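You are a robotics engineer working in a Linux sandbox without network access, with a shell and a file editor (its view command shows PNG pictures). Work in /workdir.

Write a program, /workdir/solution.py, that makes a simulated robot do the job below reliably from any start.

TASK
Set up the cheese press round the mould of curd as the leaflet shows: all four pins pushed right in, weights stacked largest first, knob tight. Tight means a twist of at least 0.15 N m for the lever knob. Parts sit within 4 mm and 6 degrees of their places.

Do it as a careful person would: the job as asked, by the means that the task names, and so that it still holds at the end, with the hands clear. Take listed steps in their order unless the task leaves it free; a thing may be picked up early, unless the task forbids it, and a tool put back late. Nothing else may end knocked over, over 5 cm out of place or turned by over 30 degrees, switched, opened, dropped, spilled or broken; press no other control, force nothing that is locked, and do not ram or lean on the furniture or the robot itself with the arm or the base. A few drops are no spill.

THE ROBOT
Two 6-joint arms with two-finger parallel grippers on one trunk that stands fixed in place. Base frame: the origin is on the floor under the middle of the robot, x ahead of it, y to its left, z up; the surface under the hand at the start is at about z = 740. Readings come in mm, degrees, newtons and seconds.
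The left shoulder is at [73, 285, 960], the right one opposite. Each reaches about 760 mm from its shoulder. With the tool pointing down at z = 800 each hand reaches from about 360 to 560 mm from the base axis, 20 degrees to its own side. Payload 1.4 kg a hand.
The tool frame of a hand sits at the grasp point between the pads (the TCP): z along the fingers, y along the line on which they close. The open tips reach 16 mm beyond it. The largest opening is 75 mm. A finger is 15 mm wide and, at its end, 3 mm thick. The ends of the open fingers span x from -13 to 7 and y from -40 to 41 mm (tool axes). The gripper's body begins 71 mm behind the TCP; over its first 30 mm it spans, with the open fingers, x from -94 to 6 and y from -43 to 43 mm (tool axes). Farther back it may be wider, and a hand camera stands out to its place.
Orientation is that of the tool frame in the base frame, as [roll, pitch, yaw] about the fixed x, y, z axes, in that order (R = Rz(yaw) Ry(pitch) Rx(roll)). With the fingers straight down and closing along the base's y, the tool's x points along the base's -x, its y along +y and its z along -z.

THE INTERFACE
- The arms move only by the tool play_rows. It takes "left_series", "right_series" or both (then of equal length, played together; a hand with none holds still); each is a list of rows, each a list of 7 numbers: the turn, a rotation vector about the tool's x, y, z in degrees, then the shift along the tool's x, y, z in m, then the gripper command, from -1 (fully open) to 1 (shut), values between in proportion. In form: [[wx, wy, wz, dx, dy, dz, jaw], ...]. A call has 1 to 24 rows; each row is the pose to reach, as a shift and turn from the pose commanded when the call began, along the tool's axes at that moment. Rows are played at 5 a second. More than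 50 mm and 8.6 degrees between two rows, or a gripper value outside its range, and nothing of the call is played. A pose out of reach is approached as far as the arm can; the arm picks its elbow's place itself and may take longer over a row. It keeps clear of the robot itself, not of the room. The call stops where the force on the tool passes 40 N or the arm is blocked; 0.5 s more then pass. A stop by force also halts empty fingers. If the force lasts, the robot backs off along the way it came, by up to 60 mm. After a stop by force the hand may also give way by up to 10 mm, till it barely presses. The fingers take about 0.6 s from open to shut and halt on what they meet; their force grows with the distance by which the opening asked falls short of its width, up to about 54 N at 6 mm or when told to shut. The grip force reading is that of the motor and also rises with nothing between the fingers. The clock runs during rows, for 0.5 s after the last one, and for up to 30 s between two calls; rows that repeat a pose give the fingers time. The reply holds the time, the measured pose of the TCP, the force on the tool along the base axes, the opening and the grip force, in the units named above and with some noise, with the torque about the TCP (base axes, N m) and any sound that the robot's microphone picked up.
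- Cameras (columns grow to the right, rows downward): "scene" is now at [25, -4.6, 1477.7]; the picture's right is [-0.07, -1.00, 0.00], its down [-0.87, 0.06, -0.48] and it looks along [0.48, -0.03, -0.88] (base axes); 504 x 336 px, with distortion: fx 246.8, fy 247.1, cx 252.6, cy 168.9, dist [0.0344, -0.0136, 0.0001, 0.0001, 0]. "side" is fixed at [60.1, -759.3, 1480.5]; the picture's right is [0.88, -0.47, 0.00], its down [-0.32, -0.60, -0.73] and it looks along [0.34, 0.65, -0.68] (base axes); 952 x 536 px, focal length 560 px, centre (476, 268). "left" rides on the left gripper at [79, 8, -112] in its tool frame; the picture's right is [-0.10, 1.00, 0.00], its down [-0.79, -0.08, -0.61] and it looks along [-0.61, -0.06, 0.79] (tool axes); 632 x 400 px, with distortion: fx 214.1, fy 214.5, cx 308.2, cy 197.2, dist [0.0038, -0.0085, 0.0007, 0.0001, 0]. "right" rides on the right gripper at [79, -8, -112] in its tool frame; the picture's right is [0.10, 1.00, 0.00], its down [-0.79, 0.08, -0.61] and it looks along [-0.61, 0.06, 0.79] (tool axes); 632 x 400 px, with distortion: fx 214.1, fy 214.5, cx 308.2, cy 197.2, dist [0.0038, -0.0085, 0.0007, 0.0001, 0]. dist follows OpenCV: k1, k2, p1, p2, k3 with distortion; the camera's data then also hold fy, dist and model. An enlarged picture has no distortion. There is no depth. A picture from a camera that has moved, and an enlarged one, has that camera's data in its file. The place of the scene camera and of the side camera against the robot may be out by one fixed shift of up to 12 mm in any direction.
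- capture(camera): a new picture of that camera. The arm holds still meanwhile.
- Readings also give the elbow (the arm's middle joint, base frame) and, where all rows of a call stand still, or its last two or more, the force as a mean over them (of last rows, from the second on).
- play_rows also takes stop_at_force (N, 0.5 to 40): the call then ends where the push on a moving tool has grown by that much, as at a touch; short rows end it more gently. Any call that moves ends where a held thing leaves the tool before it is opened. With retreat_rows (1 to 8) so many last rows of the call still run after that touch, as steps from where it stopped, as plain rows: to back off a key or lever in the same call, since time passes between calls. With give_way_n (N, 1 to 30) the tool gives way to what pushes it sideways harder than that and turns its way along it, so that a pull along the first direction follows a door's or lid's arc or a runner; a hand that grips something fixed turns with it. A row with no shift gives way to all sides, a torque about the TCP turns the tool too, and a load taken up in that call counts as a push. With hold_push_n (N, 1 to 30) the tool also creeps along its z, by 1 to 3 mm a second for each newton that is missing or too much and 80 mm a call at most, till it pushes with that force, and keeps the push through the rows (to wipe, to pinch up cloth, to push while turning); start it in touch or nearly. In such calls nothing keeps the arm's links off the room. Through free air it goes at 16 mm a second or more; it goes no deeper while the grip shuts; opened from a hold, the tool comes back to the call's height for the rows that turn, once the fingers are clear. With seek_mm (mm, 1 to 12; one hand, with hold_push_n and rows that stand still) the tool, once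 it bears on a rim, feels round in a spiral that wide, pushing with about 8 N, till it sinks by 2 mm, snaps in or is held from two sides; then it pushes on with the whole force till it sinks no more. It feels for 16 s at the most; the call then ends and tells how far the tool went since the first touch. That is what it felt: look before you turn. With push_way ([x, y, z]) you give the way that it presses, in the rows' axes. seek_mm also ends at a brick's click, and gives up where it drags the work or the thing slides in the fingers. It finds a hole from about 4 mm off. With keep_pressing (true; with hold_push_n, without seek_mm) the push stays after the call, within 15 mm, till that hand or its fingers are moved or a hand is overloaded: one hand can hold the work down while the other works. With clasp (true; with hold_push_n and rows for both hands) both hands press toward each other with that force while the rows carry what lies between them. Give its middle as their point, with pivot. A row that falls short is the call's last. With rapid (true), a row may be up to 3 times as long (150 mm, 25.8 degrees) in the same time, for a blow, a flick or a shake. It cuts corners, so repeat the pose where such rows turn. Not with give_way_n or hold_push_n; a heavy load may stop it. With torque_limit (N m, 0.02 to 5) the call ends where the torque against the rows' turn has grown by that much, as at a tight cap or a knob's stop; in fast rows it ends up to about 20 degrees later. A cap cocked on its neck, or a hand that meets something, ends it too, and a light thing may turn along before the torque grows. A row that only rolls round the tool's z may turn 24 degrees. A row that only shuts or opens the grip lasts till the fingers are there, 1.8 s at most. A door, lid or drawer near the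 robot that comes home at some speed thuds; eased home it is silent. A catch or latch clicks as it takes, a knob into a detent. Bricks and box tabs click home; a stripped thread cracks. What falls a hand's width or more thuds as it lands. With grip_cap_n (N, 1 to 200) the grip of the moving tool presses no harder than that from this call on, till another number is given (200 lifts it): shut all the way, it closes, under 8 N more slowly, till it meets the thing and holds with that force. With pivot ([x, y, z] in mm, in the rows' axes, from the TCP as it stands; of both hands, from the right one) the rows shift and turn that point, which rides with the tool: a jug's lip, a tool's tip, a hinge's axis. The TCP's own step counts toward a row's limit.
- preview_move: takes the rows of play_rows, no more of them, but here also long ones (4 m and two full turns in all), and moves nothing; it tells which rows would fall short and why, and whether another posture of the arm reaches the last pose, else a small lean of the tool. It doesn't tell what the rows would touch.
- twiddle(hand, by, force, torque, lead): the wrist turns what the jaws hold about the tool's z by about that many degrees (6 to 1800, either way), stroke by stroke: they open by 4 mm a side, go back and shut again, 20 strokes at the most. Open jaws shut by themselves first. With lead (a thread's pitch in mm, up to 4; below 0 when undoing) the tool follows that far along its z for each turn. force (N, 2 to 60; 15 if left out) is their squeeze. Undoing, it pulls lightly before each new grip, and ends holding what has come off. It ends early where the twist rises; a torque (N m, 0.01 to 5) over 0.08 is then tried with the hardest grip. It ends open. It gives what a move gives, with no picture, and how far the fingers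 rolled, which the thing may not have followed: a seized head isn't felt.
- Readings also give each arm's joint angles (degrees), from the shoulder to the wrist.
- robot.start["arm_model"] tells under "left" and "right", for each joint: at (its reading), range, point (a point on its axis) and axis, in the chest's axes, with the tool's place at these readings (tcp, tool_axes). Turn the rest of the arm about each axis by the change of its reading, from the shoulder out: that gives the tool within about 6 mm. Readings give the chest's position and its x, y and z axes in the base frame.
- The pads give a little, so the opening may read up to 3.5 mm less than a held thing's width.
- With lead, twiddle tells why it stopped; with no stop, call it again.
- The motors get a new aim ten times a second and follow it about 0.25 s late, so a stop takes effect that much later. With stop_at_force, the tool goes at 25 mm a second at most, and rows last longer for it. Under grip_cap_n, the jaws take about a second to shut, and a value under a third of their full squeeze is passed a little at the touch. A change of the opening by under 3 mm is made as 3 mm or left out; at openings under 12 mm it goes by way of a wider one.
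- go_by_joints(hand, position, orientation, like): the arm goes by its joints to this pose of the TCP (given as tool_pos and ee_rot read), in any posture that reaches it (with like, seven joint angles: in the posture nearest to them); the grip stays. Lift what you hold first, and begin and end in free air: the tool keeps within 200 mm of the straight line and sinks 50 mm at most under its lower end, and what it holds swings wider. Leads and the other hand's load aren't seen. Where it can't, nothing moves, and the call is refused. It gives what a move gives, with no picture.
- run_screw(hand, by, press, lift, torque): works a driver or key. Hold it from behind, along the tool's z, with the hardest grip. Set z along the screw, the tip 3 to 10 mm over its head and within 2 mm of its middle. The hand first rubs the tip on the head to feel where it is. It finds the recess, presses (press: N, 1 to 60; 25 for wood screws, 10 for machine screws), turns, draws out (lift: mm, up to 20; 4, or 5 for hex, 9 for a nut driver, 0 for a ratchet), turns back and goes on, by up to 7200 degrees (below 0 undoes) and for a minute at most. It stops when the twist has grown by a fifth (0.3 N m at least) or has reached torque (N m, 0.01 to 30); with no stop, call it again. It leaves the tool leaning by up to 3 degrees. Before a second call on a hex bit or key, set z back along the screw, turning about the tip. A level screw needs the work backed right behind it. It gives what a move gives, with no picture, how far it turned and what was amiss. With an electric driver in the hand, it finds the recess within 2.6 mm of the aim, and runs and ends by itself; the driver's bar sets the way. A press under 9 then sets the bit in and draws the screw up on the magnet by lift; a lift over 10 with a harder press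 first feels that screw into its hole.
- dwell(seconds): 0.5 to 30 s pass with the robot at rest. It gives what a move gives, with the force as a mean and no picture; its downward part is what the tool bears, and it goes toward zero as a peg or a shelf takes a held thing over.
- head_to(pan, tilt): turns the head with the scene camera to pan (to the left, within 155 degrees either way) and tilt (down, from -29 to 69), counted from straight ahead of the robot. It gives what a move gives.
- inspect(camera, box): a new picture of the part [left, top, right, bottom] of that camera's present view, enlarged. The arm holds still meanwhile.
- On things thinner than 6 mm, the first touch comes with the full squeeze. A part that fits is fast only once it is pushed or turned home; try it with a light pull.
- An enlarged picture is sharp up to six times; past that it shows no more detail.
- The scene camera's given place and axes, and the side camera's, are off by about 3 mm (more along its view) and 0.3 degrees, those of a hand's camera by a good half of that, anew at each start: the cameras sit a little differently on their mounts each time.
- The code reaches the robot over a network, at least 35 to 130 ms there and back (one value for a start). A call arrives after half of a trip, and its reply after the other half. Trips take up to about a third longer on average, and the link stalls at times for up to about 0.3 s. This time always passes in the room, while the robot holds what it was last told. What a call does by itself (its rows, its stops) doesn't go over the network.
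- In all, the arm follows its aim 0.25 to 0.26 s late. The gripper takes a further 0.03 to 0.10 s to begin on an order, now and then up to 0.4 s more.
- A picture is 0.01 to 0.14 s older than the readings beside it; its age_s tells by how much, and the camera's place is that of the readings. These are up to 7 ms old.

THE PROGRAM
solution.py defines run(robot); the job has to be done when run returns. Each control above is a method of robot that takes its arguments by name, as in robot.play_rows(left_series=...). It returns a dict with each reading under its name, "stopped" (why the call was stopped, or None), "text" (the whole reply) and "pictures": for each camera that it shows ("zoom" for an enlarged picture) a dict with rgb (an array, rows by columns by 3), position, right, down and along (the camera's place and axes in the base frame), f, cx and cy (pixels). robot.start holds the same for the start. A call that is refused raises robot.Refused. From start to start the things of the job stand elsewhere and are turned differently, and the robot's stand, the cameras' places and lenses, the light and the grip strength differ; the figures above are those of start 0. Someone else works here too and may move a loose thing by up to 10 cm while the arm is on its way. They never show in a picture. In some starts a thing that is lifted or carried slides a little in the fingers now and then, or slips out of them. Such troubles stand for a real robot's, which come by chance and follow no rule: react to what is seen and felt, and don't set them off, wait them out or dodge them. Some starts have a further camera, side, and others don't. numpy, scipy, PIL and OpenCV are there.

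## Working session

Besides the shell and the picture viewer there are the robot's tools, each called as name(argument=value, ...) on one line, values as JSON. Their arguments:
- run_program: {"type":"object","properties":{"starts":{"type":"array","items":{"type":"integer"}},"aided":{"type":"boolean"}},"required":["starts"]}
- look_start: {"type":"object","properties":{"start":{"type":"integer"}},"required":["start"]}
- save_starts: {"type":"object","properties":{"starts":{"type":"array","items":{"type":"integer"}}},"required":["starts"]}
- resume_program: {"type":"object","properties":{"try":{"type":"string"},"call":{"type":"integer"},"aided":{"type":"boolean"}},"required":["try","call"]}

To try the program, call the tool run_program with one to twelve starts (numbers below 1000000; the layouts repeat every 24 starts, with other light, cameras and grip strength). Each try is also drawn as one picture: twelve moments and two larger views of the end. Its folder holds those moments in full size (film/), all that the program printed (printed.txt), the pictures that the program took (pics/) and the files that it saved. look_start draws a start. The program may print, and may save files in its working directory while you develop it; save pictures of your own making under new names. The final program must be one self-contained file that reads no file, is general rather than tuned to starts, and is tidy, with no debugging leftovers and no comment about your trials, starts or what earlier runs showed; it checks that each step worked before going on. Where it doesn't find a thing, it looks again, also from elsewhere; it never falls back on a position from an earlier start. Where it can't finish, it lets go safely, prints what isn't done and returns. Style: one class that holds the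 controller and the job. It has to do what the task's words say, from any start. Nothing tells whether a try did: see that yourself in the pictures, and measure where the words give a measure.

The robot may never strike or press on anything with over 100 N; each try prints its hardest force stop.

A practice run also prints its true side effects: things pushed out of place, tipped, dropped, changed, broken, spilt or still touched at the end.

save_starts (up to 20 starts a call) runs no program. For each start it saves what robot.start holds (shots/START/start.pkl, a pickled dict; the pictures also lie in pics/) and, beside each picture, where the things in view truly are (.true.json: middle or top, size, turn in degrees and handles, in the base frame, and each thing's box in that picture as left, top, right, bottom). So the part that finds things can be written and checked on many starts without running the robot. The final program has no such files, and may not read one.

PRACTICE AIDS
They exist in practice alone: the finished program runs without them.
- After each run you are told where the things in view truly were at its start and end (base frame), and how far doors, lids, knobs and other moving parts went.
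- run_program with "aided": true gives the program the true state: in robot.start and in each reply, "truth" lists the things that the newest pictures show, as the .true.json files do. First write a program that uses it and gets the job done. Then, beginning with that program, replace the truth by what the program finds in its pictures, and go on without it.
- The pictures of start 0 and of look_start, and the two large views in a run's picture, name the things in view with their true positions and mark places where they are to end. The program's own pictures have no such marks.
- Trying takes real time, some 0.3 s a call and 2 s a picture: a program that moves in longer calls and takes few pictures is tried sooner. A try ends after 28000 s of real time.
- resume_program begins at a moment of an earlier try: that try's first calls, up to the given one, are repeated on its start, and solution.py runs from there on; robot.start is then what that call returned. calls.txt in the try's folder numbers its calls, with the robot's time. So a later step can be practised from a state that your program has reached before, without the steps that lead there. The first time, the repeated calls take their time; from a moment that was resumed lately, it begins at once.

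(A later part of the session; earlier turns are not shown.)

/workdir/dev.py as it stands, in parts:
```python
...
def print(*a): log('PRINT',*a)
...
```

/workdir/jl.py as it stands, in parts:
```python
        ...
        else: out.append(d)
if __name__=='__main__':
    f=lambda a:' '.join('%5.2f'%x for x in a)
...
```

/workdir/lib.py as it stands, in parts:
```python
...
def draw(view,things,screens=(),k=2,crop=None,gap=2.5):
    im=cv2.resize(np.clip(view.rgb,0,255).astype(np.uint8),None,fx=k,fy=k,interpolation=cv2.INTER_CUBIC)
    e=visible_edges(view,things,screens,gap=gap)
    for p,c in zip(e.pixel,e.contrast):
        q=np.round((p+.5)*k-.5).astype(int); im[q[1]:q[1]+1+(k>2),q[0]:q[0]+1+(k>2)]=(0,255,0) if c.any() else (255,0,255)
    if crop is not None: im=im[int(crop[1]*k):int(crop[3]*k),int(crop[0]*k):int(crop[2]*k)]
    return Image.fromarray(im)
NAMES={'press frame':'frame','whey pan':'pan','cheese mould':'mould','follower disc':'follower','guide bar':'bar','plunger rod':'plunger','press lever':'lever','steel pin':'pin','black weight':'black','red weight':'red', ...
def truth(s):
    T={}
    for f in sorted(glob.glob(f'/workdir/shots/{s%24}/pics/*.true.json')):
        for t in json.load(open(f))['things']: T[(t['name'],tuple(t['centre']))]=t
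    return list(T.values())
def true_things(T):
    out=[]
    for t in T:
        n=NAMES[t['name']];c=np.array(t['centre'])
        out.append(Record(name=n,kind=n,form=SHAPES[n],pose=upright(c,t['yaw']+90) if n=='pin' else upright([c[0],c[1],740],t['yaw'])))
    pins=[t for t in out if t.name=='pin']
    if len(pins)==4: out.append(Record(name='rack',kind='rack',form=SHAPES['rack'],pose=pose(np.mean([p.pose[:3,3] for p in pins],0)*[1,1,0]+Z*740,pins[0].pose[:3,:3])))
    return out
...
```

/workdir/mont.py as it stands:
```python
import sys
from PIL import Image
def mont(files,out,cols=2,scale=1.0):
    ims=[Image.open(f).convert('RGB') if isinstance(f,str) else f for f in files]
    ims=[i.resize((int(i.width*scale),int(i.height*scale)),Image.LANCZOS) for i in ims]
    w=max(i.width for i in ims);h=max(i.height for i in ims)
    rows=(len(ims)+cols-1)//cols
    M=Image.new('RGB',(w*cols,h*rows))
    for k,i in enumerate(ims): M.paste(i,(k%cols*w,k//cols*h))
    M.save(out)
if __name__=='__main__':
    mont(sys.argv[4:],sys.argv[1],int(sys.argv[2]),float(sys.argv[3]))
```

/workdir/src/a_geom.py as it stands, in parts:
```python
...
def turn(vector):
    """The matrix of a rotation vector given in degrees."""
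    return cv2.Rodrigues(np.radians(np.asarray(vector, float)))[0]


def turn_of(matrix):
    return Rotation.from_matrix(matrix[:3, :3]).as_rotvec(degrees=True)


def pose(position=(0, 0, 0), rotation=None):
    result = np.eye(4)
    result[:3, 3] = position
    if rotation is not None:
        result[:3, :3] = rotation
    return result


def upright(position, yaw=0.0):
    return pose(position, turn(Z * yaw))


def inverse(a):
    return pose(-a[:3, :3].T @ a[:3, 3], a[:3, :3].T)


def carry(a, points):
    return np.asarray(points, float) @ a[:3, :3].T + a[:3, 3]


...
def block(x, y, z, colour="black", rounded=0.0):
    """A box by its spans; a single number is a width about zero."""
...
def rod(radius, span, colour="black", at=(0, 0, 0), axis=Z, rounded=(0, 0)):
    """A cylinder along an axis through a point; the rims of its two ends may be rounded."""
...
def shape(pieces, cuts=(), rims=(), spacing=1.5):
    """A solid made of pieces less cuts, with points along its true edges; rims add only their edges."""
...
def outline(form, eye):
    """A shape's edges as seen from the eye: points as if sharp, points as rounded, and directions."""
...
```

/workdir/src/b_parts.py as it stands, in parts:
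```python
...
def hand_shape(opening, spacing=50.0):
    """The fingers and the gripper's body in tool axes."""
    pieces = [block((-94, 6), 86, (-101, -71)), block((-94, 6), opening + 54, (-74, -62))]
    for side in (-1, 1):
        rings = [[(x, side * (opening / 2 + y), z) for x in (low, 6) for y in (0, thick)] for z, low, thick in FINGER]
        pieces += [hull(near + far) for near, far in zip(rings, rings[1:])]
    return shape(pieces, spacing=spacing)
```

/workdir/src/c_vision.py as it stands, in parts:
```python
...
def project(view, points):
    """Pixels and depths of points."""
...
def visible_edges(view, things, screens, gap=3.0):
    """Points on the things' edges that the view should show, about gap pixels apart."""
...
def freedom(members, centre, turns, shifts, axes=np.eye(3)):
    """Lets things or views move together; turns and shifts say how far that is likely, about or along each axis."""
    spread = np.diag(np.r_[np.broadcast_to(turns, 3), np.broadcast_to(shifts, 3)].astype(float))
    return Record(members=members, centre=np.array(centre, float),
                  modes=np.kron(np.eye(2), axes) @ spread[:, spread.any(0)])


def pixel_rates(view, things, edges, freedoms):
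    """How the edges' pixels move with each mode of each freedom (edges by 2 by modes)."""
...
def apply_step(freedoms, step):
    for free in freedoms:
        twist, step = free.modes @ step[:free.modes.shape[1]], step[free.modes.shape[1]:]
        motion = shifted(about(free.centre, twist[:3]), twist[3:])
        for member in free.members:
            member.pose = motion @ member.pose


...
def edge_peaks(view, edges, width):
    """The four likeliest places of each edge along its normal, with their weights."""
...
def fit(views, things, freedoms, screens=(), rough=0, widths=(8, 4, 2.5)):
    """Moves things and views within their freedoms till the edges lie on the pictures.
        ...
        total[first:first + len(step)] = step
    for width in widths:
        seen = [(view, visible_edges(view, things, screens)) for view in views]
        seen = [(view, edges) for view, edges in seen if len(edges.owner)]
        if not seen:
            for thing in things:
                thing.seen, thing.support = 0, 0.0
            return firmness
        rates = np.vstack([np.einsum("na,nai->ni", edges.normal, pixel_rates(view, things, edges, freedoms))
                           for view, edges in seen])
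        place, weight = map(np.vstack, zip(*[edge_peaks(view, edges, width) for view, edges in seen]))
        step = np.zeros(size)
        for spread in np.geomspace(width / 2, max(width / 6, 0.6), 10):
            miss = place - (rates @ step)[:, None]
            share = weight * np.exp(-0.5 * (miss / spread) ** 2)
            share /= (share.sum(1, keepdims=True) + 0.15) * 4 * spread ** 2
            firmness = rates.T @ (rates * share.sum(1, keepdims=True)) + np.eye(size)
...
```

View /workdir/v/a.png

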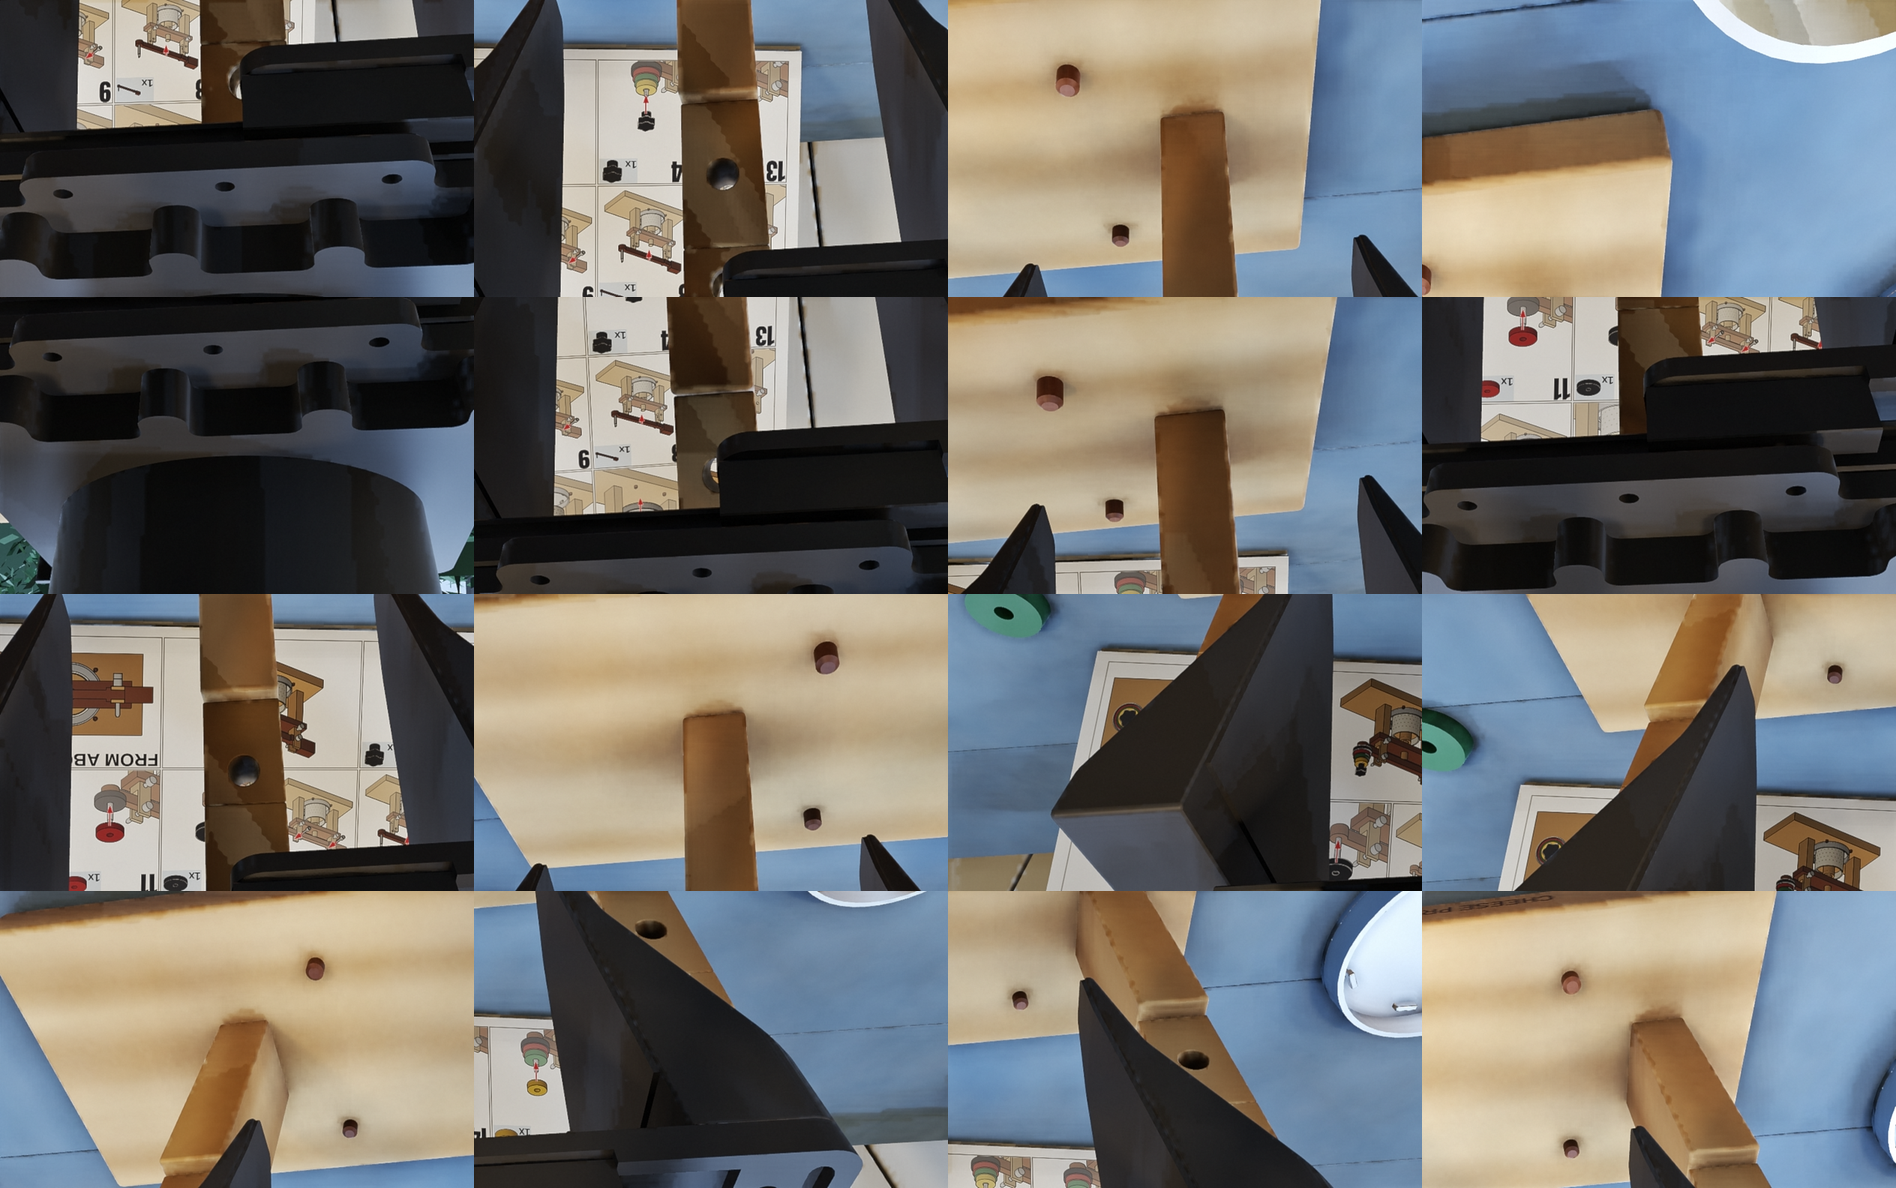

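```bash
cd /workdir && cat > ba.py <<'E'
from lib import *
from scipy.spatial import cKDTree
D=dict(base=30,rb=2,pa=-115,pb=55,pw=24,pd=42,rp=1.5,sh=134,tw=24,td=30,rtn=.3,slot=18,fa=178,fb=167.5,top=220,h1=157,ha=188.3,hb=207,hr=4.6,peg=45,pegr=4,pegh=8,
 pant=3.1,panf=4,mt=3.1,curd=40,fr=38,fh=10,rf=1.8,br=17,rbs=.3,bi=10.6,sock=34,
 gm=85,gmw=25.2,gmd=31.2,gr=10.6,rbar=.2,
 lb1=-106.5,lbw=30,lbh=35.6,lw=16,lh=19,lc0=-80.7,lc1=-72.7,lcw=26,lch=19,lhx=-93.6,lhz=9.3,lhr=4.6,ls=141.4,lsr=16,lsh=19,sr=5,sh2=68,tr=3.8,rlb=1,rl=.4,
 hl=13.7,sd=4,rt=2.8,rh=.7,wi=5.5,rw=.3,kr=14,kl=5.1,kc=11.7,kz=17,khub=8.7,rk0=-21.2,rk1=32.2,rkw=83,rkh=4,rpl=1.2)
if os.path.exists('D.pkl') and len(sys.argv)>1: D.update(pickle.load(open('D.pkl','rb'))[0])
def forms(D):
    d=Record(**D);F={}
    P=[block(320,150,(0,d.base),'wood',d.rb)];C=[];R=[]
    for u,f,h in((d.pa,d.fa,d.ha),(d.pb,d.fb,d.hb)):
        P+=[block((u-d.pw/2,u+d.pw/2),d.pd,(d.base,d.sh),'wood',d.rp),block((u-d.tw/2,u+d.tw/2),d.td,(d.sh,f),'wood',d.rtn)]
        P+=[block((u-d.tw/2,u+d.tw/2),(s*d.slot/2,s*d.td/2),(f,d.top),'wood',d.rtn) for s in(-1,1)]
        for z in (d.h1,h):
            C.append(rod(d.hr,(-30,30),at=(u,0,z),axis=Y)); R.append(rod(d.hr,(-d.td/2,d.td/2),at=(u,0,z),axis=Y))
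        R.append(rod(d.hr,(-d.slot/2,d.slot/2),at=(u,0,h),axis=Y))
    c=(d.pa+d.pb)/2
    P+=[rod(d.pegr,(d.base,d.base+d.pegh),'brown',at=(c+i*d.peg,j*d.peg,0),rounded=(0,2)) for i in(-1,1) for j in(-1,1)]
    F['frame']=shape(P,C,R,spacing=1)
    F['pan']=shape([rod(58,(0,20),'steel')],[rod(58-d.pant,(d.panf,40))],[rod(58-d.pant,(-9,20))])
    F['mould']=shape([rod(42,(0,70),'white')],[rod(42-d.mt,(d.curd,99))],[rod(42-d.mt,(-50,70))])
    F['follower']=shape([rod(d.fr,(0,d.fh),'wood',rounded=(d.rf,d.rf)),rod(d.br,(d.fh,42),'wood',rounded=(0,d.rbs))],[rod(d.bi,(d.sock,99))],[rod(d.bi,(-9,42))])
    m=[(s*d.gm-d.gmw/2,s*d.gm+d.gmw/2) for s in(-1,1)]
    F['bar']=shape([block(220,50,(0,18),'brown',d.rbar)],[rod(d.gr,(-9,30))]+[block(x,d.gmd,(-9,30)) for x in m],[rod(d.gr,(0,18))]+[block(x,d.gmd,(0,18)) for x in m],spacing=1)
    F['plunger']=shape([rod(10,(0,74),'wood',rounded=(d.rpl,d.rpl))])
    F['lever']=shape([block((-157.5,d.lb1),d.lbw,(0,d.lbh),'brown',d.rlb),block((d.lb1,d.ls),d.lw,(0,d.lh),'brown',d.rl),block((d.lc0,d.lc1),d.lcw,(0,d.lch),'brown',d.rl),rod(d.lsr,(0,d.lsh),'brown',at=(d.ls,0,0)),rod(d.sr,(d.lsh,d.sh2),'steel',at=(d.ls,0,0)),rod(d.tr,(d.sh2,82),'steel',at=(d.ls,0,0),rounded=(0,.7))],[rod(d.lhr,(-20,20),at=(d.lhx,0,d.lhz),axis=Y)],[rod(d.lhr,(-d.lw/2,d.lw/2),at=(d.lhx,0,d.lhz),axis=Y)],spacing=1)
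    F['pin']=shape([rod(8,(-35,-35+d.hl),'steel',axis=X,rounded=(d.rh,d.rh)),rod(d.sd,(-35+d.hl,35),'steel',axis=X,rounded=(0,d.rt))],spacing=.7)
    for n,r in(('black',28),('red',25),('green',22),('yellow',19)): F[n]=shape([rod(r,(0,12),n,rounded=(d.rw,d.rw))],[rod(d.wi,(-9,20))],[rod(d.wi,(0,12))],spacing=.7)
    F['knob']=shape([rod(d.khub,(0,d.kz)),rod(d.kr,(d.kz,29),rounded=(1,1))]+[rod(d.kl,(d.kz,29),rounded=(1,1),at=turn(Z*a)@X*d.kc) for a in range(0,360,60)],spacing=.7)
    F['rack']=shape([block((d.rk0,d.rk1),2*d.rkw,(0,d.rkh),'wood')])
    return F
def load():
    O=pickle.load(open('runs/021_start0/out.pkl','rb')); T=true_things(truth(0))
    for t in T:
        if t.name=='follower': t.pose=upright((302,281,740),85)
    for o in O:
        ref=[t for t in o['things'] if t.name=='frame'][0]; M=[t for t in T if t.name=='frame'][0].pose@inverse(ref.pose)
        o['hand']=Record(form=hand_shape(o['opening']),pose=M@o['hand'])
        for v in o['views']: v.rgb=v.rgb.astype(np.float32); v.pose=M@v.pose
        fit(o['views'][:1],T,[freedom(o['views']+[o['hand']],o['hand'].pose[:3,3],.7,4)],[o['hand']],1)
    return O,T
def adjust(O,T,D,rounds,keys):
  T0=[t.pose.copy() for t in T]
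  for rnd,width in enumerate(rounds):
    F=forms(D); Fd={k:forms({**D,k:D[k]+.02}) for k in keys}
    aff={k:[n for n in F if any(np.abs(a.corners-b.corners).max()>1e-6 or a.rounded!=b.rounded for a,b in zip(F[n].pieces+F[n].cuts,Fd[k][n].pieces+Fd[k][n].cuts))] for k in keys}
    for t in T:t.form=F[t.name]
    fr=[freedom([t],t.pose[:3,3],(0,0,.3),(.4,.4,0)) for t in T]; n=len(keys)+3*len(T)
    H=np.diag(np.r_[np.full(len(keys),.5),np.ones(3*len(T))]);g=np.zeros(n); back=[]
    g[len(keys):]=-np.concatenate([np.r_[turn_of(t.pose@inverse(p))[2]/.3,(t.pose-p)[:2,3]/.4] for t,p in zip(T,T0)])
    for o in O:
        vs=o['views']; f=freedom(vs+[o['hand']],o['hand'].pose[:3,3],1,5); A=[];b=[];W=[]
        for v in vs:
            e=visible_edges(v,T,[o['hand']],gap=4)
            if not len(e.owner): continue
            J=np.einsum('na,nai->ni',e.normal,pixel_rates(v,T,e,fr+[f])); Jd=np.zeros((len(J),len(keys)))
            for i,t in enumerate(T):
                m=np.flatnonzero(e.owner==i)
                if not len(m):continue
                eye=carry(inverse(t.pose),v.pose[:3,3])
                for j,k in enumerate(keys):
                    if t.name in aff[k]:
                        _,P,Tg=outline(Fd[k][t.name],eye)
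                        dd,ii=cKDTree(np.c_[P,5*np.abs(Tg)]).query(np.c_[e.own[m],5*np.abs(e.tangent[m])])
                        dv=P[ii]-e.own[m]; dv-=e.tangent[m]*(dv*e.tangent[m]).sum(1,keepdims=True); dv[np.linalg.norm(dv,axis=1)>.05]=0
                        Jd[m,j]=((project(v,carry(t.pose,e.own[m]+dv))[0]-e.pixel[m])*e.normal[m]).sum(1)/.02
            wd=max(width*(v.focal[0]/214)**.8,2.5)
            pl,w=edge_peaks(v,e,wd); sh=w*np.exp(-.5*(pl/(wd/2.5))**2); sh/=(sh.sum(1,keepdims=True)+.15)*(wd/2)**2
            A.append(np.c_[Jd,J]);W.append(sh.sum(1));b.append((sh*pl).sum(1))
        A=np.vstack(A);W=np.concatenate(W);b=np.concatenate(b)
        HH=A.T@(A*W[:,None]);gg=A.T@b; HH[n:,n:]+=np.eye(6)
        K=np.linalg.solve(HH[n:,n:],HH[n:,:n]); k0=np.linalg.solve(HH[n:,n:],gg[n:])
        H+=HH[:n,:n]-K.T@HH[n:,:n]; g+=gg[:n]-K.T@gg[n:]; back.append((f,K,k0))
    x=np.linalg.solve(H,g)*1.3
    for k,dx in zip(keys,x):D[k]=max(round(float(D[k]+dx),2),0.01) if D[k]>=0 else round(float(D[k]+dx),2)
    apply_step(fr,x[len(keys):])
    for f,K,k0 in back: apply_step([f],k0*1.3-K@x)
    print(rnd,np.abs(x[:len(keys)]).max(),flush=True)
  sd=np.sqrt(np.diag(np.linalg.inv(H)))
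  print(', '.join('%s=%g(%.2f)'%(k,D[k],s) for k,s in zip(keys,sd)))
if __name__=='__main__':
    O,T=load(); adjust(O,T,D,(3,3,2.5,2,2,1.5,1.5,1,1,1),[k for k in D if k not in('top','fr','base')])
    pickle.dump((D,[[v.pose for v in o['views']]+[o['hand'].pose] for o in O],[t.pose for t in T]),open('D.pkl','wb'))
E
cat > bv.py <<'E'
from ba import *
O,T=load(); D,VP,TP=pickle.load(open('D.pkl','rb')); F=forms(D)
for t,p in zip(T,TP): t.pose=p; t.form=F[t.name]
ims=[]
for a in sys.argv[1:]:
    i,j=map(int,a.split(':')); o=O[i]; v=o['views'][j]; v.pose=VP[i][j]; o['hand'].pose=VP[i][-1]
    v.rgb=255*(v.rgb/255)**.7
    ims.append(draw(v,T,[o['hand']],k=1,gap=4))
mont(ims,'v/a.png',3,1)
E
time OMP_NUM_THREADS=1 python ba.py
```

```text
0 3.036360472512189
1 0.8463033374811131
2 0.5230480411847762
3 0.43994244552071216
4 0.4175493727508194
5 0.27933242358643995
6 0.22195408982120376
7 0.48177311863615885
8 0.26902667192313817
9 0.23085841420757708
rb=5.33(0.05), pa=-114.65(0.03), pb=54.57(0.04), pw=23.56(0.04), pd=43.49(0.05), rp=0.78(0.09), sh=133.73(0.04), tw=23.36(0.04), td=29.66(0.04), rtn=0.13(0.08), slot=17.93(0.04), fa=177.76(0.07), fb=166.99(0.08), h1=157.54(0.07), ha=187.96(0.11), hb=205.98(0.11), hr=4.73(0.03), peg=44.5(0.03), pegr=4.15(0.02), pegh=6.4(0.05), pant=3.52(0.05), panf=3.88(0.12), mt=3.25(0.02), curd=39.47(0.06), fh=9.56(0.15), rf=1.18(0.24), br=16.93(0.08), rbs=0.01(0.37), bi=10.79(0.07), sock=32.39(0.47), gm=84.69(0.03), gmw=24.89(0.05), gmd=31(0.04), gr=10.58(0.03), rbar=0.35(0.04), lb1=-106.52(0.11), lbw=29.97(0.07), lbh=36.14(0.06), lw=16.18(0.07), lh=19.74(0.06), lc0=-81.39(0.12), lc1=-73(0.12), lcw=25.85(0.08), lch=19.89(0.08), lhx=-93.52(0.31), lhz=10.15(0.27), lhr=4.6(0.24), ls=140.48(0.11), lsr=15.94(0.04), lsh=19.57(0.08), sr=5.04(0.03),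 sh2=68.37(0.09), tr=4.06(0.05), rlb=1.52(0.14), rl=1.04(0.11), hl=13.23(0.05), sd=3.07(0.01), rt=2.9(0.18), rh=0.9(0.09), wi=5.58(0.02), rw=0.2(0.03), kr=13.75(0.04), kl=5.01(0.06), kc=11.58(0.07), kz=16.68(0.05), khub=8.72(0.04), rk0=-19.78(0.36), rk1=34.28(0.36), rkw=82.24(0.08), rkh=4.27(0.04), rpl=1.83(0.13)
real	7m39.728s
user	7m38.249s
sys	0m1.636s
```

```bash
cd /workdir && time OMP_NUM_THREADS=1 python bv.py 1:4 1:3 1:2 11:1 11:2 6:2 5:1 5:2 10:4
```

```text
real	0m11.319s
user	0m10.564s
sys	0m0.908s
```

View /workdir/v/a.png

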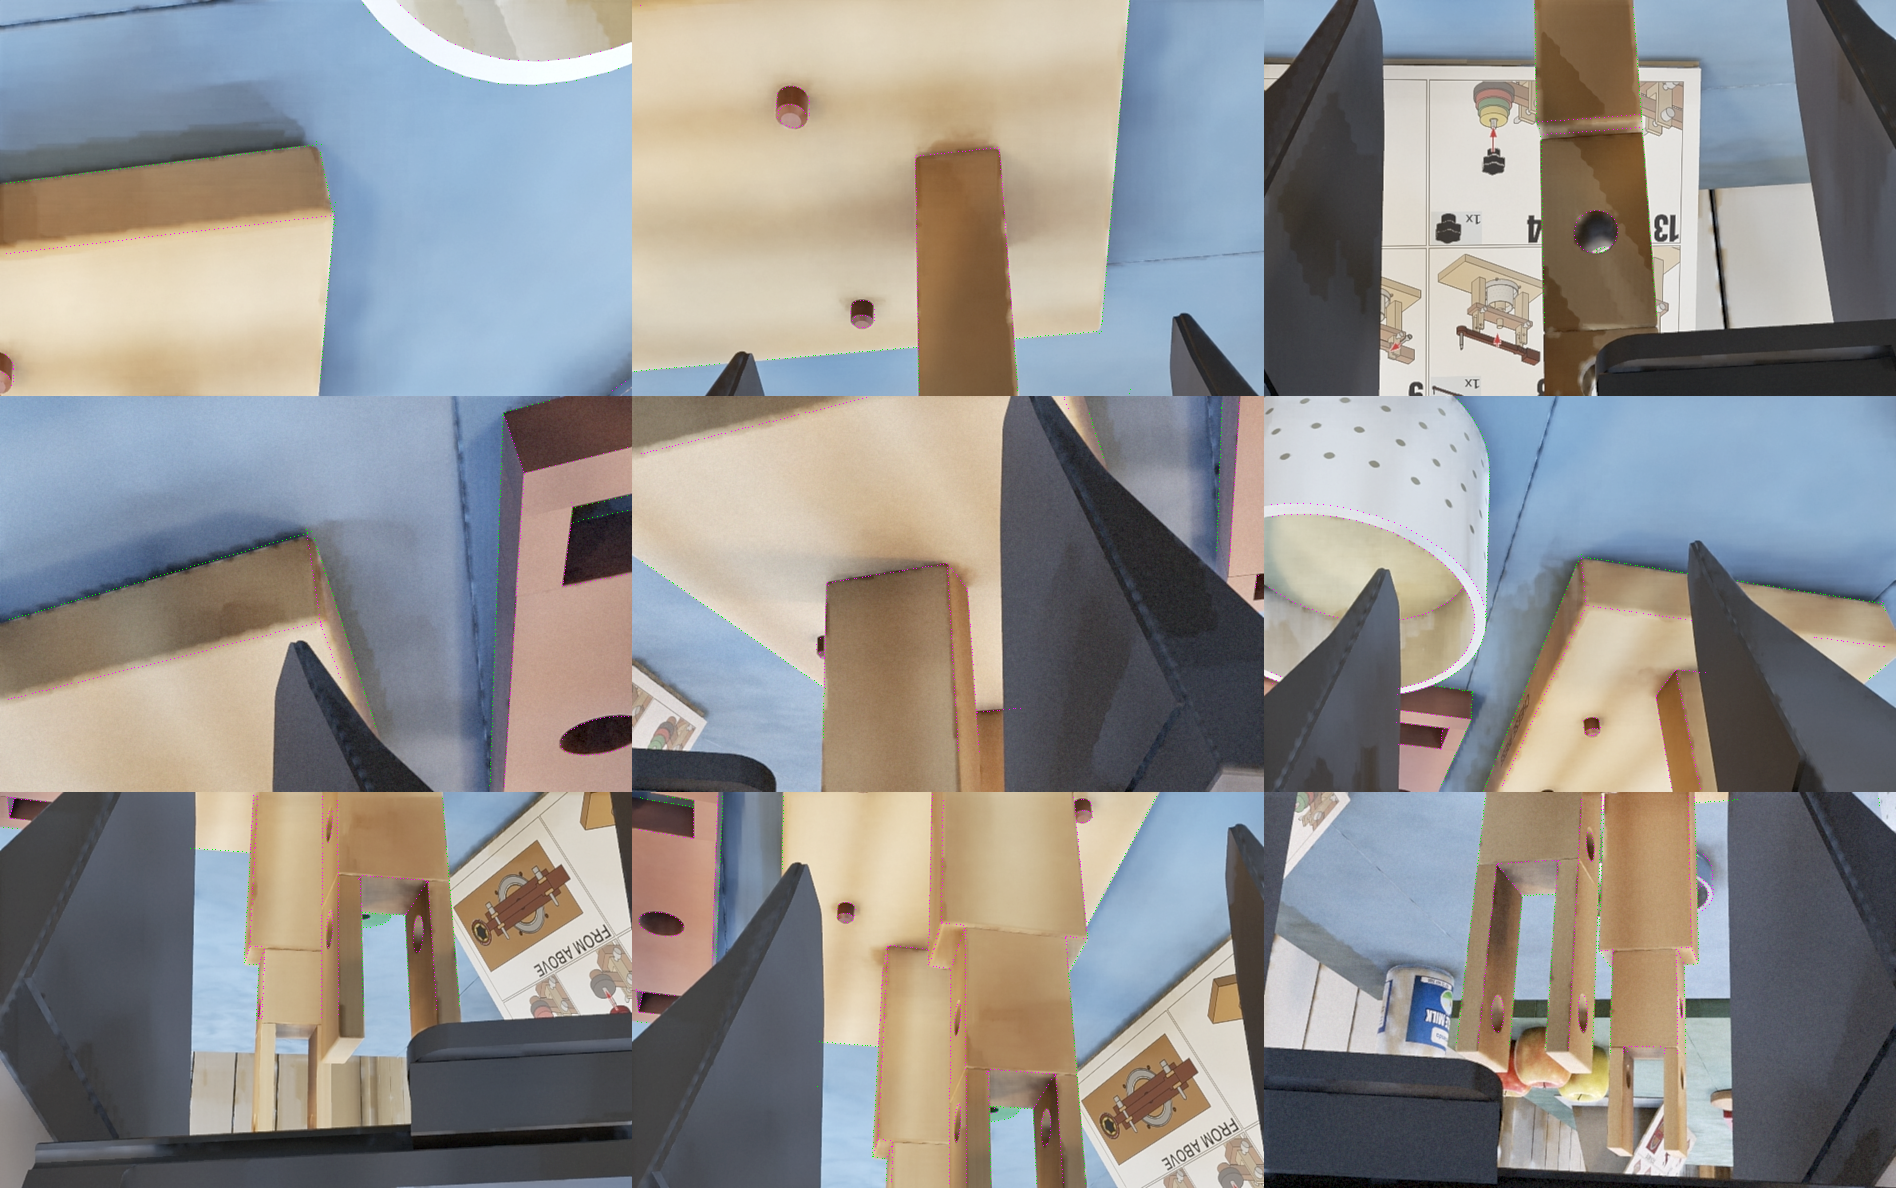

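```bash
cd /workdir && time OMP_NUM_THREADS=1 python bv.py 14:1 14:2 16:1 15:3 16:4 13:3 13:4 9:1 8:1
```

```text
real	0m9.156s
user	0m8.655s
sys	0m0.731s
```

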